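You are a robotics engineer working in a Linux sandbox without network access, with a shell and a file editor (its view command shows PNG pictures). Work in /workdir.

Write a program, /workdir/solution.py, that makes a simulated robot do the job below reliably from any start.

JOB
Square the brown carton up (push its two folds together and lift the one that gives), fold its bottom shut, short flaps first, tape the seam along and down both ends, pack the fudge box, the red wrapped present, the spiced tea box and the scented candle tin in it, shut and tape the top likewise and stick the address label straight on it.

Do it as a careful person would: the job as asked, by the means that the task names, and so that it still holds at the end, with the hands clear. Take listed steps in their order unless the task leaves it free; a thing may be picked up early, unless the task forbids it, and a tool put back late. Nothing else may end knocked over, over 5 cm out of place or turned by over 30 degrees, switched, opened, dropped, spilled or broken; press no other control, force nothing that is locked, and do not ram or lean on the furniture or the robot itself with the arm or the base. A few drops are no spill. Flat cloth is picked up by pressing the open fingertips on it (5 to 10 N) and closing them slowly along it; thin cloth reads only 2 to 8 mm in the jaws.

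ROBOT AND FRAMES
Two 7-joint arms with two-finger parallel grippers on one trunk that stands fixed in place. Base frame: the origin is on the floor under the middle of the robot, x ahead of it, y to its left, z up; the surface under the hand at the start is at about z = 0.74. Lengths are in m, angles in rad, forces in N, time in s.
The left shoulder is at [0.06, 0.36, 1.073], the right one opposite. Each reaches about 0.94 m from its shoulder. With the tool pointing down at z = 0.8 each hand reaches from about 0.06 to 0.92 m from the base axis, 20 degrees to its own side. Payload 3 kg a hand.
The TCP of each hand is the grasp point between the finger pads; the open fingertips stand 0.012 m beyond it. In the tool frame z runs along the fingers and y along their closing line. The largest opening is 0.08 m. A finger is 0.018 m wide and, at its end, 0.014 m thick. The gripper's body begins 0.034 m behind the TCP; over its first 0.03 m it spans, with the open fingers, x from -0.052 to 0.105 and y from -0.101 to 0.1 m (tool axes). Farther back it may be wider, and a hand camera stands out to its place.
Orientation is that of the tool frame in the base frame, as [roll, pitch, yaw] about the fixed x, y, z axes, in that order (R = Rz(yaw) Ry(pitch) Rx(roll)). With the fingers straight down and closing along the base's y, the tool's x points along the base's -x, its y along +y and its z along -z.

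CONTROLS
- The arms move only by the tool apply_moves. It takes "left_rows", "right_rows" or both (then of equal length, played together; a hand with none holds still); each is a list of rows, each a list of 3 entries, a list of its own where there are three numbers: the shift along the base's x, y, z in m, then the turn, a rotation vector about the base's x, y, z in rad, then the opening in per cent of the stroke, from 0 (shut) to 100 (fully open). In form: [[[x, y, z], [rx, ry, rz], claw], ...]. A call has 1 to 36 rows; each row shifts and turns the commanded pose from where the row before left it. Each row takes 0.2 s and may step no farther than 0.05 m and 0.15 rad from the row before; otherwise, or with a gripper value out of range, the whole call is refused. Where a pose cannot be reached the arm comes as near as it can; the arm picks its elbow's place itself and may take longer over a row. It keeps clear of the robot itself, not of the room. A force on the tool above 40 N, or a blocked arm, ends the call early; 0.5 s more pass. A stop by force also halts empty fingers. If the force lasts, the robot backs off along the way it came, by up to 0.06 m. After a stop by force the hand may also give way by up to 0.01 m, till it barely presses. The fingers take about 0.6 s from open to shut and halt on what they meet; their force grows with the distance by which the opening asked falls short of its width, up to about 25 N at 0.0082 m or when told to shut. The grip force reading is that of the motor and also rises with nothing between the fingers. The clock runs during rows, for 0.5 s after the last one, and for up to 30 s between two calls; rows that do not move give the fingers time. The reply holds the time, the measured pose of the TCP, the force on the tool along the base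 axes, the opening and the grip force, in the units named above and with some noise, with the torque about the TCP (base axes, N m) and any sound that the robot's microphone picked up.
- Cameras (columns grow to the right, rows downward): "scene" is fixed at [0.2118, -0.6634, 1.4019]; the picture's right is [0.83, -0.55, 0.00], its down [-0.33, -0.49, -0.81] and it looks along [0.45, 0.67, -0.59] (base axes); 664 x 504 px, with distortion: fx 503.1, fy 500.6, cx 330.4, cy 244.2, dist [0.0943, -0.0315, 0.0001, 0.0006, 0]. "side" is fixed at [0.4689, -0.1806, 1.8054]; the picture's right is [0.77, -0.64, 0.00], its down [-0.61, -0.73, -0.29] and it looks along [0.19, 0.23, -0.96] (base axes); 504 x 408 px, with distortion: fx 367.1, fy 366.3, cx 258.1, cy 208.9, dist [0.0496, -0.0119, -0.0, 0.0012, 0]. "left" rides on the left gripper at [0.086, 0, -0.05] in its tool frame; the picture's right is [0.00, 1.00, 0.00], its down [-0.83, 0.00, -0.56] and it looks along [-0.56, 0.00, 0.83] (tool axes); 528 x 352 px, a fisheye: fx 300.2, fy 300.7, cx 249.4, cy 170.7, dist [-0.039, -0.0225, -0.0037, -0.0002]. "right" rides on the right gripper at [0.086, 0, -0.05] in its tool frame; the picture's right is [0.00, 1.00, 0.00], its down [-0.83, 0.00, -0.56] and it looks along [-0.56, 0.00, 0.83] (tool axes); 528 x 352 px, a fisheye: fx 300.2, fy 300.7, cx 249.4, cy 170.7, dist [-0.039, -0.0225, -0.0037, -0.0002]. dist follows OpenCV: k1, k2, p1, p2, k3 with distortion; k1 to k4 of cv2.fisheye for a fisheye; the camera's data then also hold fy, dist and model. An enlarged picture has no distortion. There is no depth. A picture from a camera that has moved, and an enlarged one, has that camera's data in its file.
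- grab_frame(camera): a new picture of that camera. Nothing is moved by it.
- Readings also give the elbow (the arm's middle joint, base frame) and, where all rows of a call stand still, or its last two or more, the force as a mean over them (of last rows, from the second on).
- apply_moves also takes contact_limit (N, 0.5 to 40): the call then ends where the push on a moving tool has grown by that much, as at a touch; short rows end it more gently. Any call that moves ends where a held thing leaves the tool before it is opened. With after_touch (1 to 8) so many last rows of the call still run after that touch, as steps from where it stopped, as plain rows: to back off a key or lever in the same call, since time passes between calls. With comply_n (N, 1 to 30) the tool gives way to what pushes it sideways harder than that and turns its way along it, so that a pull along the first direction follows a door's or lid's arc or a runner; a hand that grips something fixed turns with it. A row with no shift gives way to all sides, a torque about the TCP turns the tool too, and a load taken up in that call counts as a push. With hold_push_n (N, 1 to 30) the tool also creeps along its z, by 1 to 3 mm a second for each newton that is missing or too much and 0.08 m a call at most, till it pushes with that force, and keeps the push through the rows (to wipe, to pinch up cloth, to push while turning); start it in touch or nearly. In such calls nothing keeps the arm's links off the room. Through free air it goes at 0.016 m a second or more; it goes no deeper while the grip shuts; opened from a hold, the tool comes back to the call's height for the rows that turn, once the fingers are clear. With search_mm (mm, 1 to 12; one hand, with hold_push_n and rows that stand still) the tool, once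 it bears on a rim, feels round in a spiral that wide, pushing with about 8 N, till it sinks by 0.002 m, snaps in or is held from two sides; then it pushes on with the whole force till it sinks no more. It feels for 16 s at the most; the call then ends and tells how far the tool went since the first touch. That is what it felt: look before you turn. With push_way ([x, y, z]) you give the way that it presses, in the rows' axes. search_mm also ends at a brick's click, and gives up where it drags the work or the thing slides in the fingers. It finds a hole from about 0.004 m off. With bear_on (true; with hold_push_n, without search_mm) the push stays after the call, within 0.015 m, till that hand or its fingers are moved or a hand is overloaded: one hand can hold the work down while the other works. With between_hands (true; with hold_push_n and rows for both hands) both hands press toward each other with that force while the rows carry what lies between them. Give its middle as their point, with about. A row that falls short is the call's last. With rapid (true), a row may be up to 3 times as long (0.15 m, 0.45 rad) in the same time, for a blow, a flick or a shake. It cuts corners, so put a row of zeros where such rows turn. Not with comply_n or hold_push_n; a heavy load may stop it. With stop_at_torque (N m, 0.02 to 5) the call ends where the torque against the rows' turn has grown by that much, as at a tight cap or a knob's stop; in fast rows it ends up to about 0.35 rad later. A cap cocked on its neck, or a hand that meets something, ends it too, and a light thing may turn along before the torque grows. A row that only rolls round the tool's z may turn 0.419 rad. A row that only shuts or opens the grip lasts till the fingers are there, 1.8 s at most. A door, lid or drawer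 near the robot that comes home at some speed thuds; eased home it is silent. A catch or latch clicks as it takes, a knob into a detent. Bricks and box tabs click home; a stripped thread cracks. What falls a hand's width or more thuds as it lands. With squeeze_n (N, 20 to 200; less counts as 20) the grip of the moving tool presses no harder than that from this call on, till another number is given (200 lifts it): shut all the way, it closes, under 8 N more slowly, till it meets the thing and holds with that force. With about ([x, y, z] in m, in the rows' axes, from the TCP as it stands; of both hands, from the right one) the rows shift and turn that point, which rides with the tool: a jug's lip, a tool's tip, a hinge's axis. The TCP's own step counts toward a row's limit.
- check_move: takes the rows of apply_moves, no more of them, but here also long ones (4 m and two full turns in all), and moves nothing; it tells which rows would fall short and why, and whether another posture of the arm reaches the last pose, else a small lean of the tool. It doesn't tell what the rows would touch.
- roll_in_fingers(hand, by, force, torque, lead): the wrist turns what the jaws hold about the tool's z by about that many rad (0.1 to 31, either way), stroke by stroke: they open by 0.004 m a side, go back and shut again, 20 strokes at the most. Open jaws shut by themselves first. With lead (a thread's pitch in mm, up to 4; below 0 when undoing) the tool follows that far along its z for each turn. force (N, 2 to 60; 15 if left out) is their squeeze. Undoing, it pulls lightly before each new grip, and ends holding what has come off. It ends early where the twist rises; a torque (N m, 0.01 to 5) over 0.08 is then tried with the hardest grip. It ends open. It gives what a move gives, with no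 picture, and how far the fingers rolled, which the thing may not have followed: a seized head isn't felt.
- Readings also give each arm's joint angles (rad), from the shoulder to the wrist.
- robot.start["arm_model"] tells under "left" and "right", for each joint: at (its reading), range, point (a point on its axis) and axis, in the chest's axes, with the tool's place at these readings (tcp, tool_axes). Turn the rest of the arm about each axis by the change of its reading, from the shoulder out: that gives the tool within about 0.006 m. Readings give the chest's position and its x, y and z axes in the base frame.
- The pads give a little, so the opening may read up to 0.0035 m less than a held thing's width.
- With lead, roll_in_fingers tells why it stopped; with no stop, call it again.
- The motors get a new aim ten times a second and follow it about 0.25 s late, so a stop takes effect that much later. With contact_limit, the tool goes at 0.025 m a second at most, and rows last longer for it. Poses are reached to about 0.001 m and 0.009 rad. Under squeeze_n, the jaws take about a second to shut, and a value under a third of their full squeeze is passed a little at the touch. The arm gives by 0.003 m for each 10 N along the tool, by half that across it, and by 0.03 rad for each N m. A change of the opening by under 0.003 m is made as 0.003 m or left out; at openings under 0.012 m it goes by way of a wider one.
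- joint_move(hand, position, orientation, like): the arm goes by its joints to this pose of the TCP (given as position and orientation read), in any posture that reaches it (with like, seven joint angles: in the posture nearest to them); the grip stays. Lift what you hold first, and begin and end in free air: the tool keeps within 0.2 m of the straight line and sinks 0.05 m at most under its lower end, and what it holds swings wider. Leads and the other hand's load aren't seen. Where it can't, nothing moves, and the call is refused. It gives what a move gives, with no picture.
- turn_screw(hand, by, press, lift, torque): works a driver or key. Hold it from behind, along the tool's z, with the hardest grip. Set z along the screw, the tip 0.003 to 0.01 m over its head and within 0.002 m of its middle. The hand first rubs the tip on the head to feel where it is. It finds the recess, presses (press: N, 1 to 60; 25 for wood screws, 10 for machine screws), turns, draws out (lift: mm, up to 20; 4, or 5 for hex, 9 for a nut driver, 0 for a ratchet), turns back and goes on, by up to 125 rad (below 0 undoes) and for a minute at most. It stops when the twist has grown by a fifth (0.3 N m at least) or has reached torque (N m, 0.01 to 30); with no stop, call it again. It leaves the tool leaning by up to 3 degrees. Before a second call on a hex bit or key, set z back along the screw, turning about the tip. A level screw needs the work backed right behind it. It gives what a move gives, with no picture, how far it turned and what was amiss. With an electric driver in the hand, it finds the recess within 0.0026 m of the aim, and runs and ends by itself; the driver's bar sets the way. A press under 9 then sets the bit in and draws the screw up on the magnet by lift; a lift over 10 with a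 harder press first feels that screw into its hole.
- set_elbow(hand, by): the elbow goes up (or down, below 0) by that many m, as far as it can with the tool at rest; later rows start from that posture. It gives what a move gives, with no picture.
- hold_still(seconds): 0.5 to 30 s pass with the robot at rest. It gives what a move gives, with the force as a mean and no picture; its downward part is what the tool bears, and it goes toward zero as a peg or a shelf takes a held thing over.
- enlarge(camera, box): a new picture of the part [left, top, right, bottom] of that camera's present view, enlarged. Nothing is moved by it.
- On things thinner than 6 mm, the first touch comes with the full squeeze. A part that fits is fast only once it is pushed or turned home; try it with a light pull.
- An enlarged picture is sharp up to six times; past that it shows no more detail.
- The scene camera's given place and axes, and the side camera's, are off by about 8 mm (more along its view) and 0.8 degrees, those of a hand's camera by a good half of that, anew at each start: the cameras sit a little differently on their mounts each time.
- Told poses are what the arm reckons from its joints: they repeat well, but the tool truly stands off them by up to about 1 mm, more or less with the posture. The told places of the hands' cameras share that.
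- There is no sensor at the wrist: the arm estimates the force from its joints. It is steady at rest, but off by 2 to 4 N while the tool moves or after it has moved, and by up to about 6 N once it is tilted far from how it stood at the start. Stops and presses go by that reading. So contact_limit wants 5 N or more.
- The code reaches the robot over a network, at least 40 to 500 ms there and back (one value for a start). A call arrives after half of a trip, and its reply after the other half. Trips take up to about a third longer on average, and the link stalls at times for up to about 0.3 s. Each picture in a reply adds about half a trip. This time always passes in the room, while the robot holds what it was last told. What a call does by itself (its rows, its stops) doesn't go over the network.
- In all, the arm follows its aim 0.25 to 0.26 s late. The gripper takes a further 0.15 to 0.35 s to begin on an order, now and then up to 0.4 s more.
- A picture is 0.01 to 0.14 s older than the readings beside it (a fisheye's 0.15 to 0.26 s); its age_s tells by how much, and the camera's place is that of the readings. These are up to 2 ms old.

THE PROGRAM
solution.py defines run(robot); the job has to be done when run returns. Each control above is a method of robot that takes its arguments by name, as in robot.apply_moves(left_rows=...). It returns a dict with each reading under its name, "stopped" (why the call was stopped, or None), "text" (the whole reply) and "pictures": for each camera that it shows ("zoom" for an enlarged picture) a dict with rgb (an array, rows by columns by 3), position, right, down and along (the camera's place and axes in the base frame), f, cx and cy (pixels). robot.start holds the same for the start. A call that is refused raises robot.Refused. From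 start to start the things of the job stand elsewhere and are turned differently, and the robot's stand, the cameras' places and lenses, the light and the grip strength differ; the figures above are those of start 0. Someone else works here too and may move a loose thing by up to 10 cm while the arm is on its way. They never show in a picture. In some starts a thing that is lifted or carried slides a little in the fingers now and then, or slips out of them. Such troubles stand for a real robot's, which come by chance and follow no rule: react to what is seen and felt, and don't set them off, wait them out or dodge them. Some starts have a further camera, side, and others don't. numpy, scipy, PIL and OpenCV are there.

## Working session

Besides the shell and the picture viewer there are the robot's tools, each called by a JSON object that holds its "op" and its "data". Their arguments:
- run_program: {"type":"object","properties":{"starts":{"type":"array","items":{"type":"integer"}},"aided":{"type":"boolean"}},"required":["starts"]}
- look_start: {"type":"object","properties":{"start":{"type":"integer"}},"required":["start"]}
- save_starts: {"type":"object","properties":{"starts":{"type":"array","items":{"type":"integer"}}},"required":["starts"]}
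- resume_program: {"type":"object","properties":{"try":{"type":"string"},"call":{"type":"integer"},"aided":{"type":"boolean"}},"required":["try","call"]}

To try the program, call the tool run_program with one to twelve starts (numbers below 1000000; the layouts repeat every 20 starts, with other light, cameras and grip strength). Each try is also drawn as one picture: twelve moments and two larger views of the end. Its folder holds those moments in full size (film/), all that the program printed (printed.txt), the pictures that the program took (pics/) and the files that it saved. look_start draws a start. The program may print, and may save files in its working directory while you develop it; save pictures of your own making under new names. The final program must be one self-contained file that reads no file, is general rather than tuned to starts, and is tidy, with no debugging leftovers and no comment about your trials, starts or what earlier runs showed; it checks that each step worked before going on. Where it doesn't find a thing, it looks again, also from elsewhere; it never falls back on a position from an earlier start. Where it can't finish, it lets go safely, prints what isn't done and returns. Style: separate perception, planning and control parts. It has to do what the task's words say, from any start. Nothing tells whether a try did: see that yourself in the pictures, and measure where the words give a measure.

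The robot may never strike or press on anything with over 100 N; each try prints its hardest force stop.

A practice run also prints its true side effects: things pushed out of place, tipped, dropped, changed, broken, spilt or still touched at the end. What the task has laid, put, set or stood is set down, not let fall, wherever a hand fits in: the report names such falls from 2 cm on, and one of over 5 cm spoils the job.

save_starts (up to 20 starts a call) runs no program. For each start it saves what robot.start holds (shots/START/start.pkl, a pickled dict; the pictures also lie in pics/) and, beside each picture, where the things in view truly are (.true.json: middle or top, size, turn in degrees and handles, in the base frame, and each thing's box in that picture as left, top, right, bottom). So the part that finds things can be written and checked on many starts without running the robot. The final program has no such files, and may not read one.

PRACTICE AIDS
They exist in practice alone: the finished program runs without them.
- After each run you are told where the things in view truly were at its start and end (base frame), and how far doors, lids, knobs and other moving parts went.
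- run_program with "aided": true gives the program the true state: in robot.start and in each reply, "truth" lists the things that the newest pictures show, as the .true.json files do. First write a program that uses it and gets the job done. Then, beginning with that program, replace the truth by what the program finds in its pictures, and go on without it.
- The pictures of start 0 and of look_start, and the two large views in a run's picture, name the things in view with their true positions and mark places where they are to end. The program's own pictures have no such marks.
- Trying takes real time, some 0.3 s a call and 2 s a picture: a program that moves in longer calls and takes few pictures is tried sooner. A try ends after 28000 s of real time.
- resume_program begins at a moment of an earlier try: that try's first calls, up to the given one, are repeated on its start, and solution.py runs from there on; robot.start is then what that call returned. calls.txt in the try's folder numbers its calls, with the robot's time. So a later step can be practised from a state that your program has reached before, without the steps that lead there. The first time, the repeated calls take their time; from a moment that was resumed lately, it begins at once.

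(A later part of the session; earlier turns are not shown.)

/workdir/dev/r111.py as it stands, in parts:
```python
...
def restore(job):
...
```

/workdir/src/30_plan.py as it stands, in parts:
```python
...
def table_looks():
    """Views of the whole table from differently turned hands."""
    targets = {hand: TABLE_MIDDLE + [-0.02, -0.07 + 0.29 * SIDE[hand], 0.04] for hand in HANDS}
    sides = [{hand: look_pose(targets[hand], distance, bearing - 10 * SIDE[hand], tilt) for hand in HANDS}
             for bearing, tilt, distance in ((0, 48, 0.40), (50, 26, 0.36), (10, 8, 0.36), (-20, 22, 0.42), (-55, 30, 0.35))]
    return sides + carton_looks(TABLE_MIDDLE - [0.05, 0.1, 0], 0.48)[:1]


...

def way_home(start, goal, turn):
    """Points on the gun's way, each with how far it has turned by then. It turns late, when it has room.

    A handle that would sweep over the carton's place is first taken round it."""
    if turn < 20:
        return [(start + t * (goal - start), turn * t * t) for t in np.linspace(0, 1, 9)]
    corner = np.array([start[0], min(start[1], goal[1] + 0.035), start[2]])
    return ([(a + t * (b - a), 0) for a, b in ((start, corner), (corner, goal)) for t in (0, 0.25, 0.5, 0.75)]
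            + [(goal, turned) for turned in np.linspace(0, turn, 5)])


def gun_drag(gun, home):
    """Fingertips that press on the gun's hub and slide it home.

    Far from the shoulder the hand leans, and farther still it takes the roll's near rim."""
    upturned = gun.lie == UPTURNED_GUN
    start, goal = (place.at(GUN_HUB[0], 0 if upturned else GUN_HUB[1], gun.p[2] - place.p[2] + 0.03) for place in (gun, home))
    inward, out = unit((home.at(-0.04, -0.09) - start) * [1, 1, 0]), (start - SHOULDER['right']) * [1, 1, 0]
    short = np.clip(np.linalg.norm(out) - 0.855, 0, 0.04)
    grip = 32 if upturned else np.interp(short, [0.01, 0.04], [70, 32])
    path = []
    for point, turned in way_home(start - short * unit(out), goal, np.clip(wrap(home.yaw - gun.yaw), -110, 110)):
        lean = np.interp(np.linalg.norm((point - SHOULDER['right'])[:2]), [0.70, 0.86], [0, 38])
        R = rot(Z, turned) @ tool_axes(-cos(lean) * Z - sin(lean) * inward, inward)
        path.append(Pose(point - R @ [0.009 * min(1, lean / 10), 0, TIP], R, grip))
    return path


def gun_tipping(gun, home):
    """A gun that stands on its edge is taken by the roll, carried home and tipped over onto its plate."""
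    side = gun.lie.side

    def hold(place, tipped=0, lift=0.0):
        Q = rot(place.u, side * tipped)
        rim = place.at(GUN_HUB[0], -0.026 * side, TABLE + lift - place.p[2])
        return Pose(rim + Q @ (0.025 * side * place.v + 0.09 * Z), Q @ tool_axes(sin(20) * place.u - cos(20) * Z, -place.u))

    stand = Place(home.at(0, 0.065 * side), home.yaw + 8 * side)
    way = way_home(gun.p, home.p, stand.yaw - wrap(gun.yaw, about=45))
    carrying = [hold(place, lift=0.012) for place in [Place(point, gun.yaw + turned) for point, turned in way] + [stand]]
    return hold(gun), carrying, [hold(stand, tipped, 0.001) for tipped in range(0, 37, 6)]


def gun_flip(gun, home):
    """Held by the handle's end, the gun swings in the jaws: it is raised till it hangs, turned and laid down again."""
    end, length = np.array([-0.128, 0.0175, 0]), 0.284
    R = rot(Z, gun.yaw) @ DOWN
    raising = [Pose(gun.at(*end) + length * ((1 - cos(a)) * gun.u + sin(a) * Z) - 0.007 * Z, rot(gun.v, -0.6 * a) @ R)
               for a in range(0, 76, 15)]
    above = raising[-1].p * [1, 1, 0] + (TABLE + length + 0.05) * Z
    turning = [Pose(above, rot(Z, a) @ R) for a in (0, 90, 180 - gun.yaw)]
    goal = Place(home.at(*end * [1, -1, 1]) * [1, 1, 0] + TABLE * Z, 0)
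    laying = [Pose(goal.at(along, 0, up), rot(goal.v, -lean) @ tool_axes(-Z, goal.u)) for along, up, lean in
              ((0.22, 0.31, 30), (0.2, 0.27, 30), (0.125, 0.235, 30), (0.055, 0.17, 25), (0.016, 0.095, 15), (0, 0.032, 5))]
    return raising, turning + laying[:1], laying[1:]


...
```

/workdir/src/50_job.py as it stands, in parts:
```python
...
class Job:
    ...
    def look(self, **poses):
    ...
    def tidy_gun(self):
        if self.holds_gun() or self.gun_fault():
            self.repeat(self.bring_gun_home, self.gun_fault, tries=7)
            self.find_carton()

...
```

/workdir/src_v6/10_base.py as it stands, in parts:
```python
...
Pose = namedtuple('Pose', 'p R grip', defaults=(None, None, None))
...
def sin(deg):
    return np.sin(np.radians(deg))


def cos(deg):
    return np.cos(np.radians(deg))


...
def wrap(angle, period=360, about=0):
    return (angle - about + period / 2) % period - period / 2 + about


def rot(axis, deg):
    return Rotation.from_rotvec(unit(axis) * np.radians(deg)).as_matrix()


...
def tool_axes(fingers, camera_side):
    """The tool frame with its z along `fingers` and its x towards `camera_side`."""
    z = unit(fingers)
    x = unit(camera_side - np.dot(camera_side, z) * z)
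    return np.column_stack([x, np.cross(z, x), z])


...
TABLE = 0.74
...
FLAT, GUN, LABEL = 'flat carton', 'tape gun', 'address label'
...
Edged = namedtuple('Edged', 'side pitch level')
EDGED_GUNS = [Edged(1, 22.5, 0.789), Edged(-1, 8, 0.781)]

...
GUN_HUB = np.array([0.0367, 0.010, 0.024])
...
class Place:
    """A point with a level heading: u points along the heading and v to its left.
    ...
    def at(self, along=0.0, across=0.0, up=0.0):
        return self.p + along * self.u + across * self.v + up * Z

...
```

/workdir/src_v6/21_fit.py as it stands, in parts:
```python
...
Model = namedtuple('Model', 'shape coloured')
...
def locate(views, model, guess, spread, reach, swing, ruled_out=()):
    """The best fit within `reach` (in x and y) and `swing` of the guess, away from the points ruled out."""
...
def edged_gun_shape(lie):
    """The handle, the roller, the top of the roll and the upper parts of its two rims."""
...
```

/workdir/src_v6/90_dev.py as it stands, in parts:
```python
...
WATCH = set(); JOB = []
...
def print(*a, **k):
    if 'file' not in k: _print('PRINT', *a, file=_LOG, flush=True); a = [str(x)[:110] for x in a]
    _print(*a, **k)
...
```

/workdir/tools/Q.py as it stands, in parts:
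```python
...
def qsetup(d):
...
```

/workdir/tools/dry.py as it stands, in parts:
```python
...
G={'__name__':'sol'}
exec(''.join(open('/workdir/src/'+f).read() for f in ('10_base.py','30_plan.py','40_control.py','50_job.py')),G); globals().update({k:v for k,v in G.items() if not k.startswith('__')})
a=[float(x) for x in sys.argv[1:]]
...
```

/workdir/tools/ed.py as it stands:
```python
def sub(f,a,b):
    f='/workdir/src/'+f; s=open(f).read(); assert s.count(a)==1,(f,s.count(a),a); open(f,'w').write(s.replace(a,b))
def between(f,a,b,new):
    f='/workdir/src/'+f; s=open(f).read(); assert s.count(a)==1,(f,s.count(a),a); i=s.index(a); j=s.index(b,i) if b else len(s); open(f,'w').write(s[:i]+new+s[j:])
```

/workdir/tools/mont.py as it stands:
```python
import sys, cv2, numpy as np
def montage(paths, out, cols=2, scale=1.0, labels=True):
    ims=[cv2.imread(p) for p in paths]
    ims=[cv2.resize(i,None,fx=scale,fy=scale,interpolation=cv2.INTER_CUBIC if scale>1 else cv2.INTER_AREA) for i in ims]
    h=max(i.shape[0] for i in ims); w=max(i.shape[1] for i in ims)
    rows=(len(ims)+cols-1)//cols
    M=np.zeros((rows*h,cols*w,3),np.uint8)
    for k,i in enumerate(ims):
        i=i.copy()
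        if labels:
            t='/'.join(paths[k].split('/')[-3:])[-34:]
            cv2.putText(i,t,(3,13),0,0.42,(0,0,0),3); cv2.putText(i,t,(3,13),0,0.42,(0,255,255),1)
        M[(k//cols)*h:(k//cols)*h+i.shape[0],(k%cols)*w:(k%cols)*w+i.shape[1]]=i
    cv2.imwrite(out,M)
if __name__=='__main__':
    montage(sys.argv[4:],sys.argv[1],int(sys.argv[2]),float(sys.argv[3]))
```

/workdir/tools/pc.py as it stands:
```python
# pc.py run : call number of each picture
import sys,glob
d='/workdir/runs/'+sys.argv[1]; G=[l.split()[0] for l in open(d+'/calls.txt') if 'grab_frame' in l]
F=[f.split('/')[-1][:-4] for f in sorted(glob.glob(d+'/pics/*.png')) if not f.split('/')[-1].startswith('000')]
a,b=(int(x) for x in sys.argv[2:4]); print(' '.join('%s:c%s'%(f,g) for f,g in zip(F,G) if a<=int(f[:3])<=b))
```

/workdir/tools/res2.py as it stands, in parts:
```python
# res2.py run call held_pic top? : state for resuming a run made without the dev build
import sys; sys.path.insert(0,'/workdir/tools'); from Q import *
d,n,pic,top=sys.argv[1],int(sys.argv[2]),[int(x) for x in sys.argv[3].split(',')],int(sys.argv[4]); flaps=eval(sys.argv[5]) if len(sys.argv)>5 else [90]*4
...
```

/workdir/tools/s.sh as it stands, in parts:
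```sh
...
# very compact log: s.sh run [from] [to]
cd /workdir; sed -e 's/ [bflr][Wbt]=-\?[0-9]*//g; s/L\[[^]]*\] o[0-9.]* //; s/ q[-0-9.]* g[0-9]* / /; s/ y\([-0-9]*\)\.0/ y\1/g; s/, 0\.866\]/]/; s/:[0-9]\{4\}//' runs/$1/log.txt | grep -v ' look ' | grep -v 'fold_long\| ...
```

View /tmp/top.png

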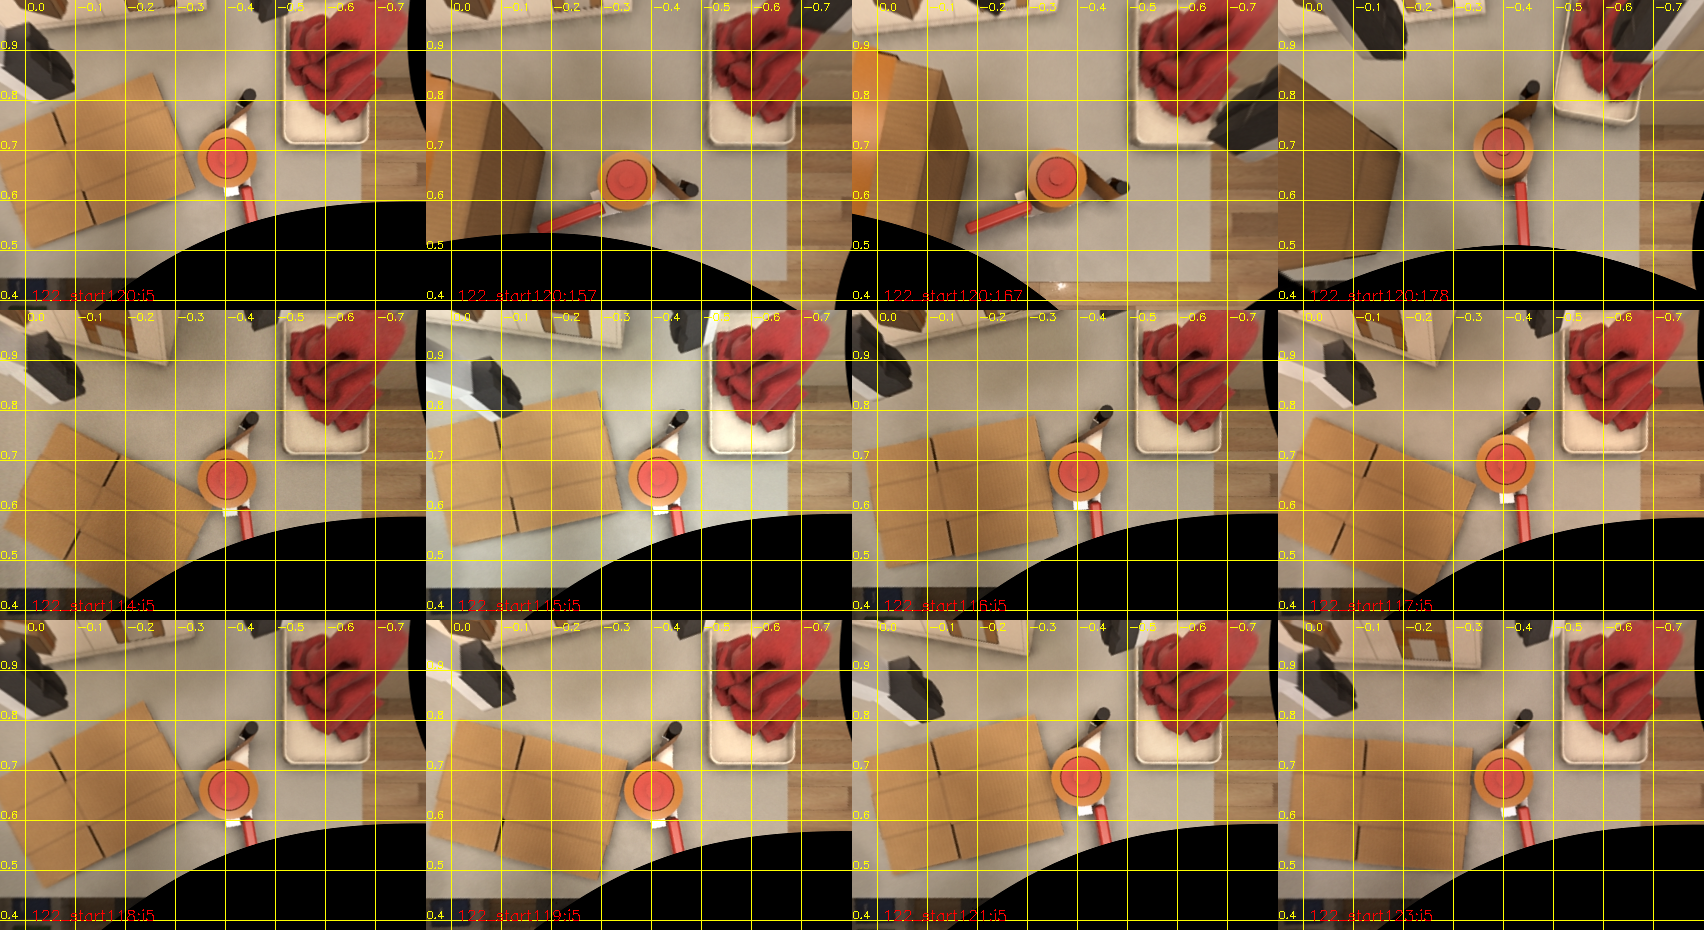

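```bash
cd /workdir && python3 tools/pc.py 122_start114 112 165; P=runs/122_start114/pics; L=$(ls $P/*right.png | awk -F/ '{n=substr($NF,1,3)+0; if(n>=115 && n<=160) print}' | head -9); python3 tools/mont.py /tmp/t114.png 3 1.0 $L; sed -n '/^def gun_shape/,/^def label/p' src/2*.py | head -80
```

```text
112_right:c90 124_left:c100 125_right:c101 127_left:c103 128_right:c104 130_right:c106 132_right:c108 135_right:c110 138_right:c112 148_right:c122 151_right:c124 153_right:c126 156_right:c128 160_right:c132 163_right:c134
def gun_shape():
    """The upper face of the handle, and the rims of the roll and of its hub."""
    handle = level_face((-0.0865, -0.0175, 0.0105), 0.131, HANDLE_WIDTH)
    return Shape(outline(*handle) + circle(GUN_HUB, 0.0539) + circle(GUN_HUB, 0.0373),
                 [level_face(GUN_HUB, 0.06, 0.06), handle])


def upturned_gun_shape():
    """The handle, the steel plate and what shows of the roll beside it; the handle's end rests on the table."""
    handle, hub = level_face((-0.096, 0.0175, 0.0105), 0.112, HANDLE_WIDTH), GUN_HUB * [1, -1, 1]
    plate = np.array([(0.020, 0.034, 0.028), (-0.038, 0.028, 0.028), (-0.038, -0.027, 0.028), (0.073, -0.027, 0.028),
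                      (0.087, -0.014, 0.028)])
    rims = [edge for radius in (0.0539, 0.0373) for edge in circle(hub, radius) if max(edge[0][1], edge[1][1]) < -0.026]
    R = rot(Y, -4)
    return Shape(np.array(outline(*handle) + list(zip(plate, plate[1:])) + rims) @ R.T,
                 np.array([handle, level_face(hub - 0.026 * Y, 0.05, 0.016)]) @ R.T)


def edged_gun_shape(lie):
    """The handle, the roller, the top of the roll and the upper parts of its two rims."""
    R, stood = rot(Y, -lie.pitch), rot(Y, -lie.pitch) @ rot(X, -90 * lie.side)
    handle = np.array(level_face((-0.0865, 0, 0.004 + 0.0175 * lie.side), 0.133, 0.027)) @ R.T
    hub, roller = stood @ (GUN_HUB * [1, 1, 0]), level_face(stood @ GUN_ROLLER, 0.026, 0.051)
    rims = np.array([edge for face in (1, -1) for edge in circle(GUN_HUB * [1, 1, face], 0.0539)]) @ stood.T
    return Shape(np.vstack([outline(*handle), outline(*roller)[:3], rims[rims[..., 2].min(1) > hub[2] + 0.01]]),
                 [handle, level_face(hub + 0.054 * Z, 0.05, 0.03)])


def carton_shape(height, shear, *angles):
    """The walls, which reach `height` below the rim, and the upper flaps."""
    carton, across = Carton((0, 0, 0), 0, shear), HALF_SHORT * heading(90 + shear)
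    edges, faces = [], []
    for name, span, angle in zip(FLAPS, (-across, across, -HALF_LONG * X, HALF_LONG * X), angles):
        hinge, inward = carton.hinge(name)
        wall = (hinge * [1, 1, 0] - span, 2 * span, -height * Z)
        span = span - 0.004 * unit(span)
        flap = (hinge - span, 2 * span, FLAP * (sin(angle) * inward + cos(angle) * Z))
        edges += outline(*wall)[1:3] + outline(*flap)
        faces += [flap, wall]
    return Shape(edges, faces)


def taped_shape(height, shear, tape_offset):
    box = box_shape(2 * HALF_LONG + 0.002, 2 * HALF_SHORT + 0.002, height, shear)
    tape = level_face((0, tape_offset, 0.001), 2 * HALF_LONG, TAPE_WIDTH)
    return box._replace(edges=box.edges + outline(*tape)[::2])


def is_card(red, yellow, light):
    return (red > 0.12) & (red < 0.48) & (yellow > 0.17) & (yellow < 0.9)


def is_red(red, yellow, light):
    return (red > 0.2) & (red > 2 * yellow)


def is_red_then_orange(red, yellow, light):
    """For a shape whose first face is red and whose second one is of tape."""
    return np.where(np.arange(red.shape[-1]) < len(FACE_SPOTS), is_red(red, yellow, light), is_card(red, yellow, light))


def is_green(red, yellow, light):
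    return (red < -0.08) & (yellow > 0.04)


def is_blue(red, yellow, light):
    return (red < 0.02) & (yellow < -0.1)


def is_cream(red, yellow, light):
    """In bright light the red channel clips, which shifts the tint."""
    return (red > np.where(light > 0.05, -0.25, -0.04)) & (red < 0.17) & (yellow > 0.045 + 0.4 * red) & (yellow < 0.24) & (light > -0.7)


def is_white(red, yellow, light):
    return (abs(red + 0.12) < 0.2) & (abs(yellow + 0.08) < 0.16) & (light > 0.1)


ITEM_COLOURS = {FUDGE.name: is_cream, PRESENT.name: is_red, TEA.name: is_green, CANDLE.name: is_blue}
# How a thing is searched for: its model, the height of its frame, how unsure that is and its range of yaw.
```

View /tmp/t114.png

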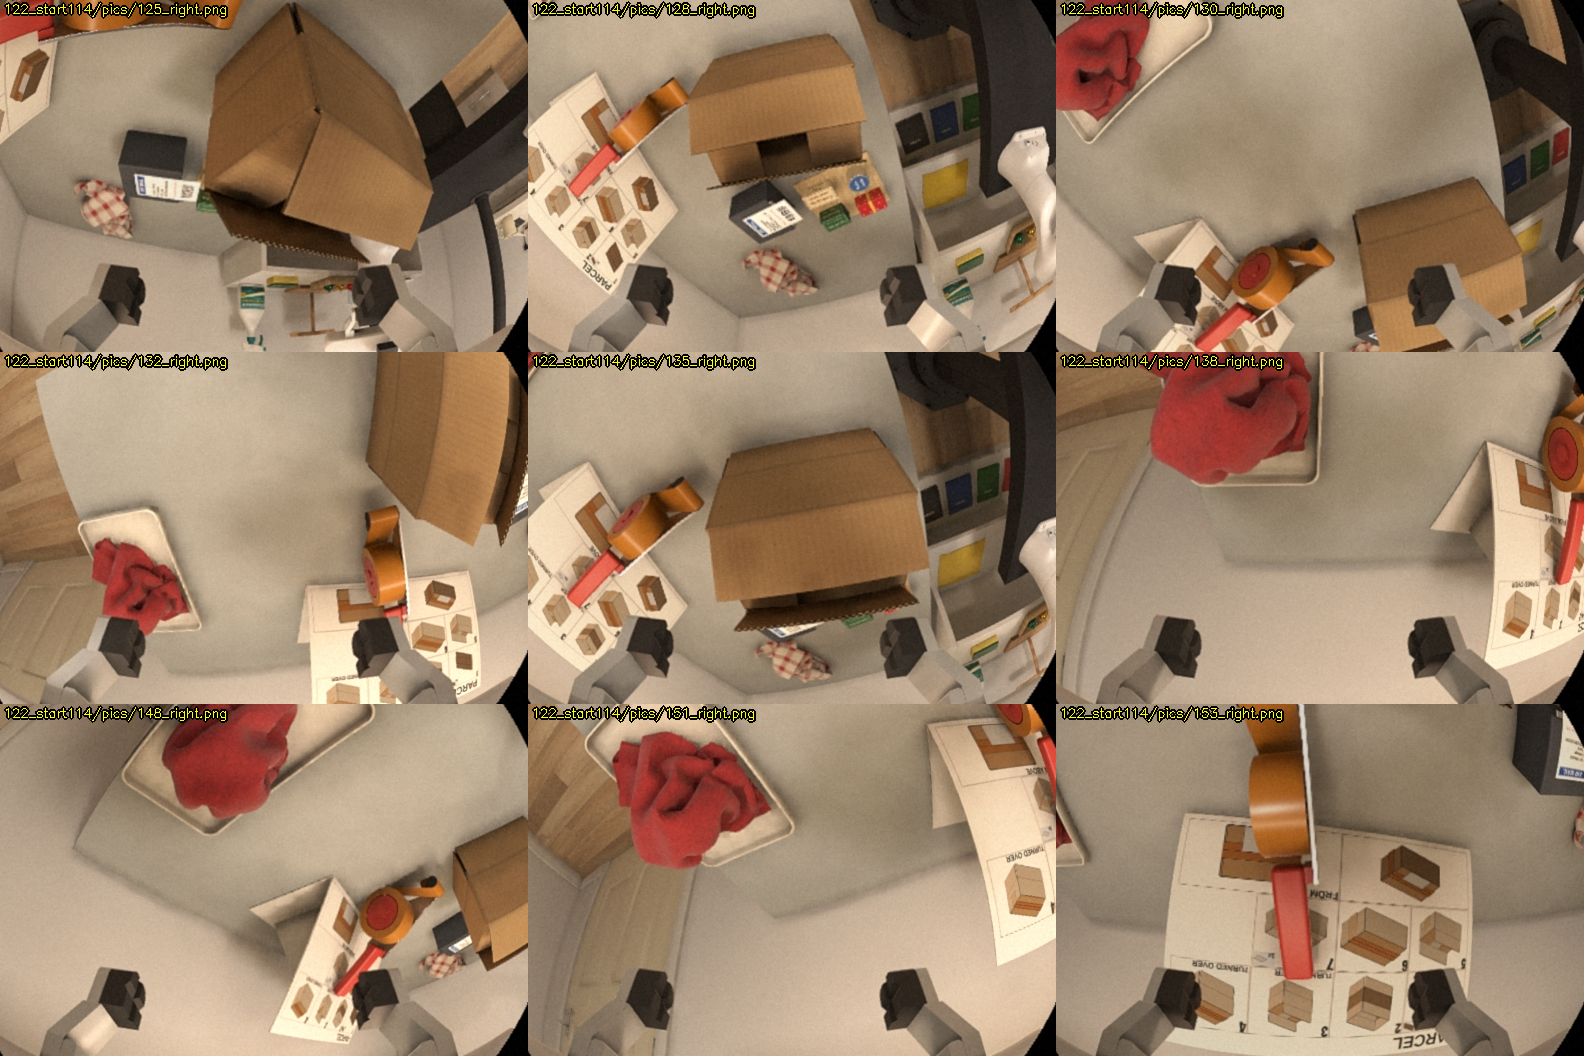

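```bash
cd /workdir && python3 - <<'EOF'
exec(open('/workdir/tools/ed.py').read())
between('30_plan.py', "def way_home(", "def gun_drag(", '''def way_home(start, goal, turn, most=360):
    """Points on the gun's way, each with how far it has turned by then. It turns late, when it has room.

    A gun whose ends would sweep over the carton and the tray is first taken to the free table between them,
    where it stays if it has to turn by more than `most`."""
    def leg(a, b, turned):
        return [(a + t * (b - a), turned) for t in (0.25, 0.5, 0.75, 1)]

    if turn < 20:
        return [(start + t * (goal - start), max(turn, -most) * t * t) for t in np.linspace(0, 1, 9)]
    corner, free = np.array([start[0], min(start[1], goal[1] + 0.04), start[2]]), goal + [-0.08, 0.02, 0]
    way = [(start, 0)] + leg(start, corner, 0) + leg(corner, free, 0)
    way += [(free, turned) for turned in np.linspace(0, min(turn, most), 6)[1:]]
    return way + leg(free, goal, turn) * int(turn <= most)


''')
sub('30_plan.py', "np.clip(wrap(home.yaw - gun.yaw), -110, 110))", "wrap(home.yaw - gun.yaw), 110)")
EOF
sed -n '/^Target\|^# How a thing is searched/,/^class Eyes/p' src/22_eyes.py | head -60
python3 tools/res2.py 122_start120 138 150,151 0 > dev/r120.py && cat >> dev/r120.py <<'EOF'
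LIMIT=140
def main(job,steps):
    restore(job); job.places[GUN]=None; WATCH.add('red tape gun'); job.tidy_gun(); job.look(**table_looks()[2])
EOF
tools/b.sh dev/r120.py
cat > /tmp/fit114.py <<'EOF'
import sys; sys.path.insert(0,'/workdir/tools'); from Q import *
F,V=qsetup('122_start114'); vs=[V(n) for n in (128,132,135,148)]
for pitch in (-15,-22,-30,-38):
  for level in (0.80,0.82,0.84):
    lie=Edged(1,pitch,level); m=Model(lambda lie=lie: edged_gun_shape(lie), is_red_then_orange)
    s=locate(vs,m,(0.88,-0.17,level,180),(0.01,0.01,0.01,5),0.08,30)
    print(pitch,level,np.round(s.pose,3),'%.2f %.2f'%s[1:])
EOF
timeout 200 python3 /tmp/fit114.py
```

```text
# How a thing is searched for: its model, the height of its frame, how unsure that is and its range of yaw.
Target = namedtuple('Target', 'model level depth swing')


def target_of(thing):
    if thing == FLAT:
        return Target(Model(lambda: sheet_shape(*FLAT_SIZE), is_card), TABLE + 2 * BOARD, 0.002, 90)
    if thing == GUN:
        return Target(Model(gun_shape, is_red), GUN_HEIGHT, 0.001, 180)
    if thing == UPTURNED_GUN:
        return Target(Model(upturned_gun_shape, is_red), GUN_HEIGHT - 0.002, 0.002, 180)
    if thing in EDGED_GUNS:
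        return Target(Model(lambda: edged_gun_shape(thing), is_red_then_orange), thing.level, 0.003, 180)
    if thing == LABEL:
        return Target(Model(label_shape, is_white), LABEL_HEIGHT, 0.002, 75)
    shape = tin_shape(thing.width) if thing.round else box_shape(thing.length, thing.width, thing.height)
    return Target(Model(lambda: shape, ITEM_COLOURS[thing.name]), MAT_TOP - 0.002 + thing.height, 0.002,
                  0 if thing.round else 90)


class Eyes:
-15 0.8 [  0.92  -0.15   0.81 189.86] 0.61 1.00
-15 0.82 [  0.9   -0.16   0.83 190.66] 0.71 0.84
-15 0.84 [  0.91  -0.16   0.83 190.66] 0.71 0.77
-22 0.8 [  0.93  -0.15   0.81 188.3 ] 0.82 1.00
-22 0.82 [  0.93  -0.15   0.81 188.3 ] 0.82 1.00
-22 0.84 [  0.9   -0.16   0.84 188.84] 0.73 0.81
-30 0.8 [  0.92  -0.15   0.82 186.59] 0.85 1.00
-30 0.82 [  0.92  -0.15   0.82 186.55] 0.85 1.00
-30 0.84 [  0.92  -0.15   0.83 186.29] 0.75 0.96
-38 0.8 [  0.93  -0.15   0.81 184.75] 0.73 1.00
-38 0.82 [  0.93  -0.15   0.82 184.62] 0.79 0.96
-38 0.84 [  0.93  -0.15   0.82 184.61] 0.78 0.91
```

{"op": "resume_program", "data": {"try": "122_start120", "call": 138, "aided": true}}

```text
start 120: the program ran to its end; ended at 446 s after 27 calls; force stops 0; side effects: none; picture: runs/123_start120/film.png
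truly, at the start (base frame, m): brown carton middle [0.653, -0.055, 0.742], turned -70.0 degrees; fudge box middle [0.62, 0.207, 0.761], turned -6.0 degrees; brown carton inside top [0.611, -0.07, 0.818], turned -70.0 degrees; red wrapped present middle [0.528, 0.307, 0.763], turned -4.0 degrees; spiced tea box middle [0.628, 0.299, 0.765], turned -1.0 degrees; scented candle tin middle [0.522, 0.213, 0.764], turned -94.0 degrees; address label middle [0.736, 0.219, 0.815], turned -101.0 degrees; brown carton left bottom flap middle [0.561, -0.052, 0.748], turned to 0.0 degrees (shut 90.0, open 0.0); brown carton front bottom flap middle [0.57, -0.086, 0.742], turned to 0.0 degrees (shut 90.0, open 0.0); plywood mat middle [0.575, 0.256, 0.743], turned -94.0 degrees; brown carton back bottom flap middle [0.622, -0.226, 0.751], turned to 0.0 degrees (shut 90.0, open 0.0); brown carton left wall middle [0.641, -0.022, 0.748], turned to 2.0 degrees (shut 90.0, open 0.0); brown carton right bottom flap middle [0.638, -0.258, 0.744], turned to -0.0 degrees (shut 90.0, open 0.0); brown carton back wall middle [0.705, -0.195, 0.751], turned to 178.0 degrees (shut 90.0, open 0.0); label feeder middle [0.761, 0.214, 0.777], turned -101.0 degrees; brown carton left top flap middle [0.72, 0.008, 0.748], turned to 0.0 degrees (shut 90.0, open 0.0)
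truly, at the end (base frame, m): brown carton middle [0.637, -0.011, 0.866], turned 169.0 degrees; fudge box middle [0.62, 0.207, 0.761], turned -6.0 degrees; brown carton inside top [0.622, -0.086, 0.911], turned 169.0 degrees; red wrapped present middle [0.528, 0.307, 0.763], turned -4.0 degrees; spiced tea box middle [0.628, 0.299, 0.765], turned -1.0 degrees; scented candle tin middle [0.522, 0.213, 0.764], turned -94.0 degrees; address label middle [0.736, 0.219, 0.815], turned -101.0 degrees; brown carton back bottom flap middle [0.608, -0.123, 0.917], turned to 90.3 degrees (shut 90.0, open 0.0); label feeder middle [0.761, 0.214, 0.777], turned -101.0 degrees; brown carton back wall middle [0.6, -0.16, 0.866], turned to 92.6 degrees (shut 90.0, open 0.0); brown carton left bottom flap middle [0.691, -0.098, 0.913], turned to 90.0 degrees (shut 90.0, open 0.0); red tape gun middle [0.65, -0.415, 0.769], turned 6.0 degrees; brown carton front bottom flap middle [0.629, -0.048, 0.917], turned to 90.3 degrees (shut 90.0, open 0.0); brown carton left wall middle [0.728, -0.107, 0.866], turned to 87.4 degrees (shut 90.0, open 0.0); plywood mat middle [0.575, 0.256, 0.743], turned -94.0 degrees; brown carton right bottom flap middle [0.546, -0.072, 0.913], turned to 90.0 degrees (shut 90.0, open 0.0)
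truly, parts that move: brown carton left bottom flap turns from 90 (shut) to 0 (open) degrees: 0 at the start, 0 to 123.9 on the way, 90 at the end; brown carton front bottom flap turns from 90 (shut) to 0 (open) degrees: 0 at the start, -78 to 90.3 on the way, 90.3 at the end; brown carton back bottom flap turns from 90 (shut) to 0 (open) degrees: 0 at the start, -63 to 90.3 on the way, 90.3 at the end; brown carton left wall turns from 90 (shut) to 0 (open) degrees: 2 at the start, 2 to 135 on the way, 87.4 at the end; brown carton right bottom flap turns from 90 (shut) to 0 (open) degrees: -0 at the start, -0 to 123.3 on the way, 90 at the end; brown carton back wall turns from 90 (shut) to 0 (open) degrees: 178 at the start, 45 to 178 on the way, 92.6 at the end; brown carton left top flap turns from 90 (shut) to 0 (open) degrees: 0 at the start, 0 to 0 on the way, 0 at the end; brown carton front top flap turns from 90 (shut) to 0 (open) degrees: 0 at the start, -0.1 to 3.3 on the way, 1.6 at the end
```

```bash
cd /workdir && sed -e 's/ [bflr][Wbt]=-\?[0-9]*//g; s/L\[[^]]*\] o[0-9.]* //; s/ q[-0-9.]* g[0-9]* / /' runs/123_start120/log.txt | grep -v look: | cut -c1-170
```

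```text
SEE tape gun  3 ['e0.98 c1.00', 'e0.52 c0.83', 'e0.61 c0.67', 'e0.52 c1.00'] [ 0.6093 -0.3183  0.769 ] -69.4 err [-0.7  0.7  0. ] -0.4
SEE tape gun  3 ['e0.99 c1.00', 'e0.46 c0.85', 'e0.51 c0.72', 'e0.45 c0.61'] [ 0.6093 -0.3183  0.769 ] -69.2 err [-0.7  0.7  0. ] -0.2
151 t411 drag_gun:1482 R[-2, 0, -2] o56.4 | C[0.637, -0.011, 0.866] y169.0 t90 gun[0.61, -0.319, 0.769] y-69.0 t0
152 t412 set_elbow [0.634, 0.525, -0.606, 2.119, 0.51, 0.642, -1.847] [0.517, 0.489, -0.489, 2.126, 0.403, 0.616, -1.777] right hand out of reach, approached as far as th
153 t414 drag_gun:1484 R[0, 1, 0] o56.4 | C[0.637, -0.011, 0.866] y169.0 t90 gun[0.61, -0.319, 0.769] y-69.0 t0
154 t417 drag_gun:1485 R[-4, 2, 14] o57.0 | C[0.637, -0.011, 0.866] y169.0 t90 gun[0.611, -0.319, 0.769] y-69.0 t0
155 t425 drag_gun:1487 R[-7, 2, 14] o56.4 | C[0.637, -0.011, 0.866] y169.0 t90 gun[0.65, -0.415, 0.769] y6.0 t0
156 t428 withdraw:1275 R[-2, 0, 0] o56.4 | C[0.637, -0.011, 0.866] y169.0 t90 gun[0.65, -0.415, 0.769] y6.0 t0
SEE tape gun  1 ['e0.99 c1.00'] [ 0.6495 -0.4144  0.769 ] 6.1 err [-0.5  0.6  0. ] 0.1
SEE carton 2 ['e0.72 c1.00', 'e0.94 c0.97'] [ 0.6184 -0.0848  0.9165] y-11.3 s-2.2 [90, 90, 90, 90] err [-0.1  0.7  0. ] 0.0 0.4
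```

```bash
cd /workdir && cp -r src src_v7 && python3 - <<'EOF'
exec(open('/workdir/tools/ed.py').read())
sub('10_base.py', """EDGED_GUNS = [Edged(1, 22.5, 0.789), Edged(-1, 8, 0.781)]""",
"""PROPPED_GUN = Edged(1, -27, 0.818)         # nose down, with its handle resting on something
EDGED_GUNS = [Edged(1, 22.5, 0.789), Edged(-1, 8, 0.781), PROPPED_GUN]""")
between('30_plan.py', "def gun_tipping(", "def gun_flip(", '''def gun_tipping(gun, home):
    """A gun that stands on its edge is taken by the roll, carried home and tipped over onto its plate.

    A propped gun is first drawn off its prop, and its handle stays raised on the way."""
    side, propped = gun.lie.side, gun.lie == PROPPED_GUN

    def hold(place, tipped=0, lift=0.0, handle_up=50 * propped):
        Q, P = rot(place.u, side * tipped), rot(place.v, handle_up)
        rim = place.at(GUN_HUB[0], -0.026 * side, TABLE + lift - place.p[2])
        return Pose(rim + Q @ (0.025 * side * place.v + 0.054 * Z + 0.036 * P @ Z),
                    Q @ P @ tool_axes(sin(20) * place.u - cos(20) * Z, -place.u))

    start, stand = Place(gun.at(-0.009 * propped), gun.yaw), Place(home.at(0, 0.065 * side), home.yaw + 8 * side)
    way = way_home(start.at(0.09 * propped), home.p, stand.yaw - wrap(gun.yaw, about=45))
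    places = [start] * propped + [Place(point, gun.yaw + turned) for point, turned in way] + [stand]
    carrying = [hold(place, lift=0.012) for place in places] + [hold(stand, 0, 0.012, 0)] * propped
    return hold(start), carrying, [hold(stand, tipped, 0.001, 0) for tipped in range(0, 37, 6)]


''')
EOF
python3 tools/res2.py 122_start114 104 127,128 0 "[88,88,39,39]" > dev/r114.py && cat >> dev/r114.py <<'EOF'
LIMIT=140
def main(job,steps):
    restore(job); job.places[GUN]=None; WATCH.add('red tape gun'); job.tidy_gun()
EOF
tools/b.sh dev/r114.py
```

```text
(no output)
```

{"op": "resume_program", "data": {"try": "122_start114", "call": 104, "aided": true}}

```text
start 114: the program ran to its end; ended at 342 s after 46 calls; force stops 0; side effects: none; picture: runs/124_start114/film.png
truly, at the start (base frame, m): brown carton middle [0.623, -0.09, 0.742], turned -118.0 degrees; fudge box middle [0.642, 0.207, 0.761], turned 5.0 degrees; brown carton inside top [0.583, -0.069, 0.818], turned -118.0 degrees; red wrapped present middle [0.533, 0.288, 0.763], turned 7.0 degrees; spiced tea box middle [0.632, 0.298, 0.765], turned 10.0 degrees; scented candle tin middle [0.544, 0.195, 0.764], turned -83.0 degrees; address label middle [0.753, 0.185, 0.815], turned -80.0 degrees; brown carton back wall middle [0.552, -0.222, 0.751], turned to 178.0 degrees (shut 90.0, open 0.0); brown carton back bottom flap middle [0.474, -0.181, 0.751], turned to 0.0 degrees (shut 90.0, open 0.0); brown carton right wall middle [0.536, -0.254, 0.744], turned to 2.0 degrees (shut 90.0, open 0.0); brown carton right bottom flap middle [0.461, -0.214, 0.744], turned to -0.0 degrees (shut 90.0, open 0.0); plywood mat middle [0.588, 0.246, 0.743], turned -83.0 degrees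; brown carton back top flap middle [0.631, -0.264, 0.751], turned to 0.0 degrees (shut 90.0, open 0.0); brown carton front bottom flap middle [0.544, -0.048, 0.742], turned to 0.0 degrees (shut 90.0, open 0.0); brown carton right top flap middle [0.611, -0.293, 0.744], turned to -0.0 degrees (shut 90.0, open 0.0); brown carton left wall middle [0.639, -0.059, 0.748], turned to 2.0 degrees (shut 90.0, open 0.0)
truly, at the end (base frame, m): brown carton middle [0.526, 0.021, 0.866], turned 160.0 degrees; fudge box middle [0.642, 0.207, 0.761], turned 5.0 degrees; brown carton inside top [0.499, -0.051, 0.911], turned 160.0 degrees; red wrapped present middle [0.533, 0.288, 0.763], turned 7.0 degrees; spiced tea box middle [0.632, 0.298, 0.765], turned 10.0 degrees; scented candle tin middle [0.544, 0.195, 0.764], turned -83.0 degrees; address label middle [0.753, 0.185, 0.815], turned -80.0 degrees; brown carton back bottom flap middle [0.48, -0.102, 0.947], turned to 37.4 degrees (shut 90.0, open 0.0); brown carton front bottom flap middle [0.518, -0.001, 0.947], turned to 37.4 degrees (shut 90.0, open 0.0); brown carton right bottom flap middle [0.43, -0.026, 0.916], turned to 85.6 degrees (shut 90.0, open 0.0); brown carton left bottom flap middle [0.568, -0.077, 0.916], turned to 85.6 degrees (shut 90.0, open 0.0); brown carton back wall middle [0.472, -0.123, 0.866], turned to 90.1 degrees (shut 90.0, open 0.0); brown carton right wall middle [0.394, -0.012, 0.866], turned to 89.9 degrees (shut 90.0, open 0.0); brown carton left wall middle [0.604, -0.09, 0.866], turned to 89.9 degrees (shut 90.0, open 0.0); brown carton back top flap middle [0.472, -0.123, 0.778], turned to 0.7 degrees (shut 90.0, open 0.0)
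truly, parts that move: brown carton back wall turns from 90 (shut) to 0 (open) degrees: 178 at the start, 45.4 to 178 on the way, 90.1 at the end; brown carton back bottom flap turns from 90 (shut) to 0 (open) degrees: 0 at the start, -61.9 to 90.3 on the way, 37.4 at the end; brown carton right wall turns from 90 (shut) to 0 (open) degrees: 2 at the start, 2 to 134.6 on the way, 89.9 at the end; brown carton right bottom flap turns from 90 (shut) to 0 (open) degrees: -0 at the start, -0 to 123.8 on the way, 85.6 at the end; brown carton back top flap turns from 90 (shut) to 0 (open) degrees: 0 at the start, -0.9 to 1.3 on the way, 0.7 at the end; brown carton front bottom flap turns from 90 (shut) to 0 (open) degrees: 0 at the start, -79.1 to 90.3 on the way, 37.4 at the end; brown carton right top flap turns from 90 (shut) to 0 (open) degrees: -0 at the start, -0 to 0.4 on the way, 0.4 at the end; brown carton left wall turns from 90 (shut) to 0 (open) degrees: 2 at the start, 2 to 134.6 on the way, 89.9 at the end
Fault: the tape gun does not lie in its place
```

```bash
cd /workdir && sed -e 's/ [bflr][Wbt]=-\?[0-9]*//g; s/L\[[^]]*\] o[0-9.]* //; s/ q[-0-9.]* g[0-9]* / /' runs/124_start114/log.txt | grep -v 'look:\|clamp_\|release_' | cut -c1-230
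```

```text
SEE Edged(side=1, pitch=-27, level=0.818)  3 ['e0.55 c0.74', 'e0.58 c0.65', 'e0.60 c0.62', 'e0.50 c0.68', 'e0.85 c1.00'] [ 0.9136 -0.1543  0.818 ] -172.7 
SEE Edged(side=1, pitch=-27, level=0.818)  3 ['e0.28 c0.33', 'e0.28 c0.37', 'e0.51 c0.70', 'e0.40 c0.65', 'e0.82 c1.00'] [ 0.9248 -0.1528  0.818 ] -175.5 err [ 1.8 -1.8 -3. ] -0.5
121 t276 slide_carton:1665 R[-1, -10, -1] o63.6 | C[0.545, 0.021, 0.872] y170.0 t90
128 t291 joint_move right [-0.962, -0.796, 0.935, 2.005, 0.696, 1.634, -1.269] [-0.152, -0.4, 0.461, 2.056, 0.244, 1.393, -0.887]
SEE carton 2 ['e0.94 c0.92'] [ 0.5295 -0.0544  0.9165] y-10.6 s-0.7 [85, 87, 39, 37] err [0.5 0.1 0. ] -0.1 0.1
129 t296 tip_gun_over:1498 R[-1, 0, 1] o79.5 | C[0.544, 0.021, 0.866] y169.0 t90 gun[0.923, -0.151, 0.821] y-175.0 t90
130 t298 tip_gun_over:1499 R[-1, 1, -1] o79.5 | C[0.539, 0.024, 0.866] y169.0 t90 gun[0.923, -0.151, 0.821] y-175.0 t90
131 t299 tip_gun_over:1500 R[0, 1, 0] o54.4 | C[0.539, 0.024, 0.866] y169.0 t90 gun[0.923, -0.153, 0.821] y-174.0 t90
132 t307 tip_gun_over:1502 R[0, 0, -5] o54.0 | C[0.526, 0.021, 0.866] y160.0 t90 gun[0.633, -0.346, 0.802] y16.0 t90
133 t309 tip_gun_over:1502 R[1, 1, -4] o54.0 | C[0.526, 0.021, 0.866] y160.0 t90 gun[0.62, -0.349, 0.794] y15.0 t90
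134 t313 tip_gun_over:1503 R[-2, 1, -1] o54.0 | C[0.526, 0.021, 0.866] y160.0 t90 gun[0.627, -0.38, 0.793] y2.0 t54
135 t314 tip_gun_over:1505 R[-2, 0, -4] o79.9 | C[0.526, 0.021, 0.866] y160.0 t90 gun[0.627, -0.386, 0.79] y0.0 t46
136 t317 tip_gun_over:1506 R[0, 2, -2] o79.9 | C[0.526, 0.021, 0.866] y160.0 t90 gun[0.635, -0.452, 0.769] y6.0 t0
SEE tape gun  1 ['e0.99 c1.00'] [ 0.6329 -0.4533  0.769 ] 5.3 err [-2.1 -1.3  0. ] -0.7
PRINT Fault: the tape gun does not lie in its place
139 t324 drag_gun:1487 R[0, 0, 1] o55.9 | C[0.526, 0.021, 0.866] y160.0 t90 gun[0.635, -0.452, 0.769] y6.0 t0
140 t325 set_elbow [-0.356, 0.541, 0.23, 1.967, -0.197, 0.656, -0.78] [-0.356, 0.541, 0.23, 1.967, -0.199, 0.656, -0.78] right hand out of reach, approached as far as the arm can: row 1
141 t327 drag_gun:1489 R[0, 0, 0] o55.9 | C[0.526, 0.021, 0.866] y160.0 t90 gun[0.635, -0.452, 0.769] y6.0 t0
142 t329 drag_gun:1490 R[-2, -1, 13] o56.2 | C[0.526, 0.021, 0.866] y160.0 t90 gun[0.635, -0.452, 0.769] y6.0 t0
143 t331 drag_gun:1492 R[1, -2, 15] o55.9 | C[0.526, 0.021, 0.866] y160.0 t90 gun[0.63, -0.416, 0.769] y7.0 t0
144 t334 withdraw:1280 R[-1, 0, 0] o55.9 | C[0.526, 0.021, 0.866] y160.0 t90 gun[0.63, -0.416, 0.769] y7.0 t0
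SEE tape gun  1 ['e0.99 c1.00'] [ 0.6281 -0.4171  0.769 ] 6.7 err [-1.9 -1.1  0. ] -0.3
SEE carton 2 ['e0.94 c0.95'] [ 0.4992 -0.0512  0.9165] y-20.4 s0.2 [87, 89, 38, 37] err [ 0.2 -0.2  0. ] -0.0 0.3
```

```bash
cd /workdir && python3 - <<'EOF'
exec(open('/workdir/tools/ed.py').read())
sub('30_plan.py', """    way = way_home(start.at(0.09 * propped), home.p, stand.yaw - wrap(gun.yaw, about=45))
""", """    off_prop = propped * (0.035 * gun.u + (home.p - gun.p) * [0, 0.35, 0])
    way = way_home(start.p + off_prop, home.p, stand.yaw - wrap(gun.yaw, about=45))
""")
EOF
sed -i 's/job.tidy_gun()$/job.repeat(job.tape_shut, job.tape_fault, tries=1); print("taped")/' dev/r114.py; tail -2 dev/r114.py; tools/b.sh dev/r114.py
```

```text
def main(job,steps):
    restore(job); job.places[GUN]=None; WATCH.add('red tape gun'); job.repeat(job.tape_shut, job.tape_fault, tries=1); print("taped")
```

{"op": "resume_program", "data": {"try": "122_start114", "call": 104, "aided": true}}

```text
start 114: the program ran to its end; ended at 481 s after 109 calls; force stops 0; side effects: none; picture: runs/125_start114/film.png
truly, at the start (base frame, m): brown carton middle [0.623, -0.09, 0.742], turned -118.0 degrees; fudge box middle [0.642, 0.207, 0.761], turned 5.0 degrees; brown carton inside top [0.583, -0.069, 0.818], turned -118.0 degrees; red wrapped present middle [0.533, 0.288, 0.763], turned 7.0 degrees; spiced tea box middle [0.632, 0.298, 0.765], turned 10.0 degrees; scented candle tin middle [0.544, 0.195, 0.764], turned -83.0 degrees; address label middle [0.753, 0.185, 0.815], turned -80.0 degrees; brown carton back wall middle [0.552, -0.222, 0.751], turned to 178.0 degrees (shut 90.0, open 0.0); brown carton back bottom flap middle [0.474, -0.181, 0.751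], turned to 0.0 degrees (shut 90.0, open 0.0); brown carton right wall middle [0.536, -0.254, 0.744], turned to 2.0 degrees (shut 90.0, open 0.0); brown carton right bottom flap middle [0.461, -0.214, 0.744], turned to -0.0 degrees (shut 90.0, open 0.0); plywood mat middle [0.588, 0.246, 0.743], turned -83.0 degrees; brown carton back top flap middle [0.631, -0.264, 0.751], turned to 0.0 degrees (shut 90.0, open 0.0); brown carton front bottom flap middle [0.544, -0.048, 0.742], turned to 0.0 degrees (shut 90.0, open 0.0); brown carton right top flap middle [0.611, -0.293, 0.744], turned to -0.0 degrees (shut 90.0, open 0.0); brown carton left wall middle [0.639, -0.059, 0.748], turned to 2.0 degrees (shut 90.0, open 0.0)
truly, at the end (base frame, m): brown carton middle [0.633, 0.003, 0.866], turned 170.0 degrees; fudge box middle [0.642, 0.207, 0.761], turned 5.0 degrees; brown carton inside top [0.62, -0.073, 0.911], turned 170.0 degrees; red wrapped present middle [0.533, 0.288, 0.763], turned 7.0 degrees; spiced tea box middle [0.632, 0.298, 0.765], turned 10.0 degrees; scented candle tin middle [0.544, 0.195, 0.764], turned -83.0 degrees; address label middle [0.753, 0.185, 0.815], turned -80.0 degrees; brown carton back bottom flap middle [0.613, -0.111, 0.917], turned to 90.3 degrees (shut 90.0, open 0.0); brown carton front bottom flap middle [0.627, -0.035, 0.917], turned to 90.3 degrees (shut 90.0, open 0.0); brown carton right bottom flap middle [0.547, -0.06, 0.913], turned to 90.0 degrees (shut 90.0, open 0.0); brown carton left bottom flap middle [0.693, -0.086, 0.913], turned to 90.0 degrees (shut 90.0, open 0.0); brown carton back wall middle [0.607, -0.149, 0.866], turned to 90.2 degrees (shut 90.0, open 0.0); brown carton right wall middle [0.51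, -0.054, 0.866], turned to 89.8 degrees (shut 90.0, open 0.0); brown carton left wall middle [0.73, -0.092, 0.866], turned to 89.8 degrees (shut 90.0, open 0.0)
truly, parts that move: brown carton back wall turns from 90 (shut) to 0 (open) degrees: 178 at the start, 90.1 to 178 on the way, 90.2 at the end; brown carton back bottom flap turns from 90 (shut) to 0 (open) degrees: 0 at the start, 0 to 90.3 on the way, 90.3 at the end; brown carton right wall turns from 90 (shut) to 0 (open) degrees: 2 at the start, 2 to 89.9 on the way, 89.8 at the end; brown carton right bottom flap turns from 90 (shut) to 0 (open) degrees: -0 at the start, -0 to 90 on the way, 90 at the end; brown carton back top flap turns from 90 (shut) to 0 (open) degrees: 0 at the start, -1.8 to 1.1 on the way, 1 at the end; brown carton front bottom flap turns from 90 (shut) to 0 (open) degrees: 0 at the start, 0 to 90.3 on the way, 90.3 at the end; brown carton right top flap turns from 90 (shut) to 0 (open) degrees: -0 at the start, -0 to 0.4 on the way, 0.4 at the end; brown carton left wall turns from 90 (shut) to 0 (open) degrees: 2 at the start, 2 to 89.9 on the way, 89.8 at the end
Fault: the tape gun does not lie in its place
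taped
```

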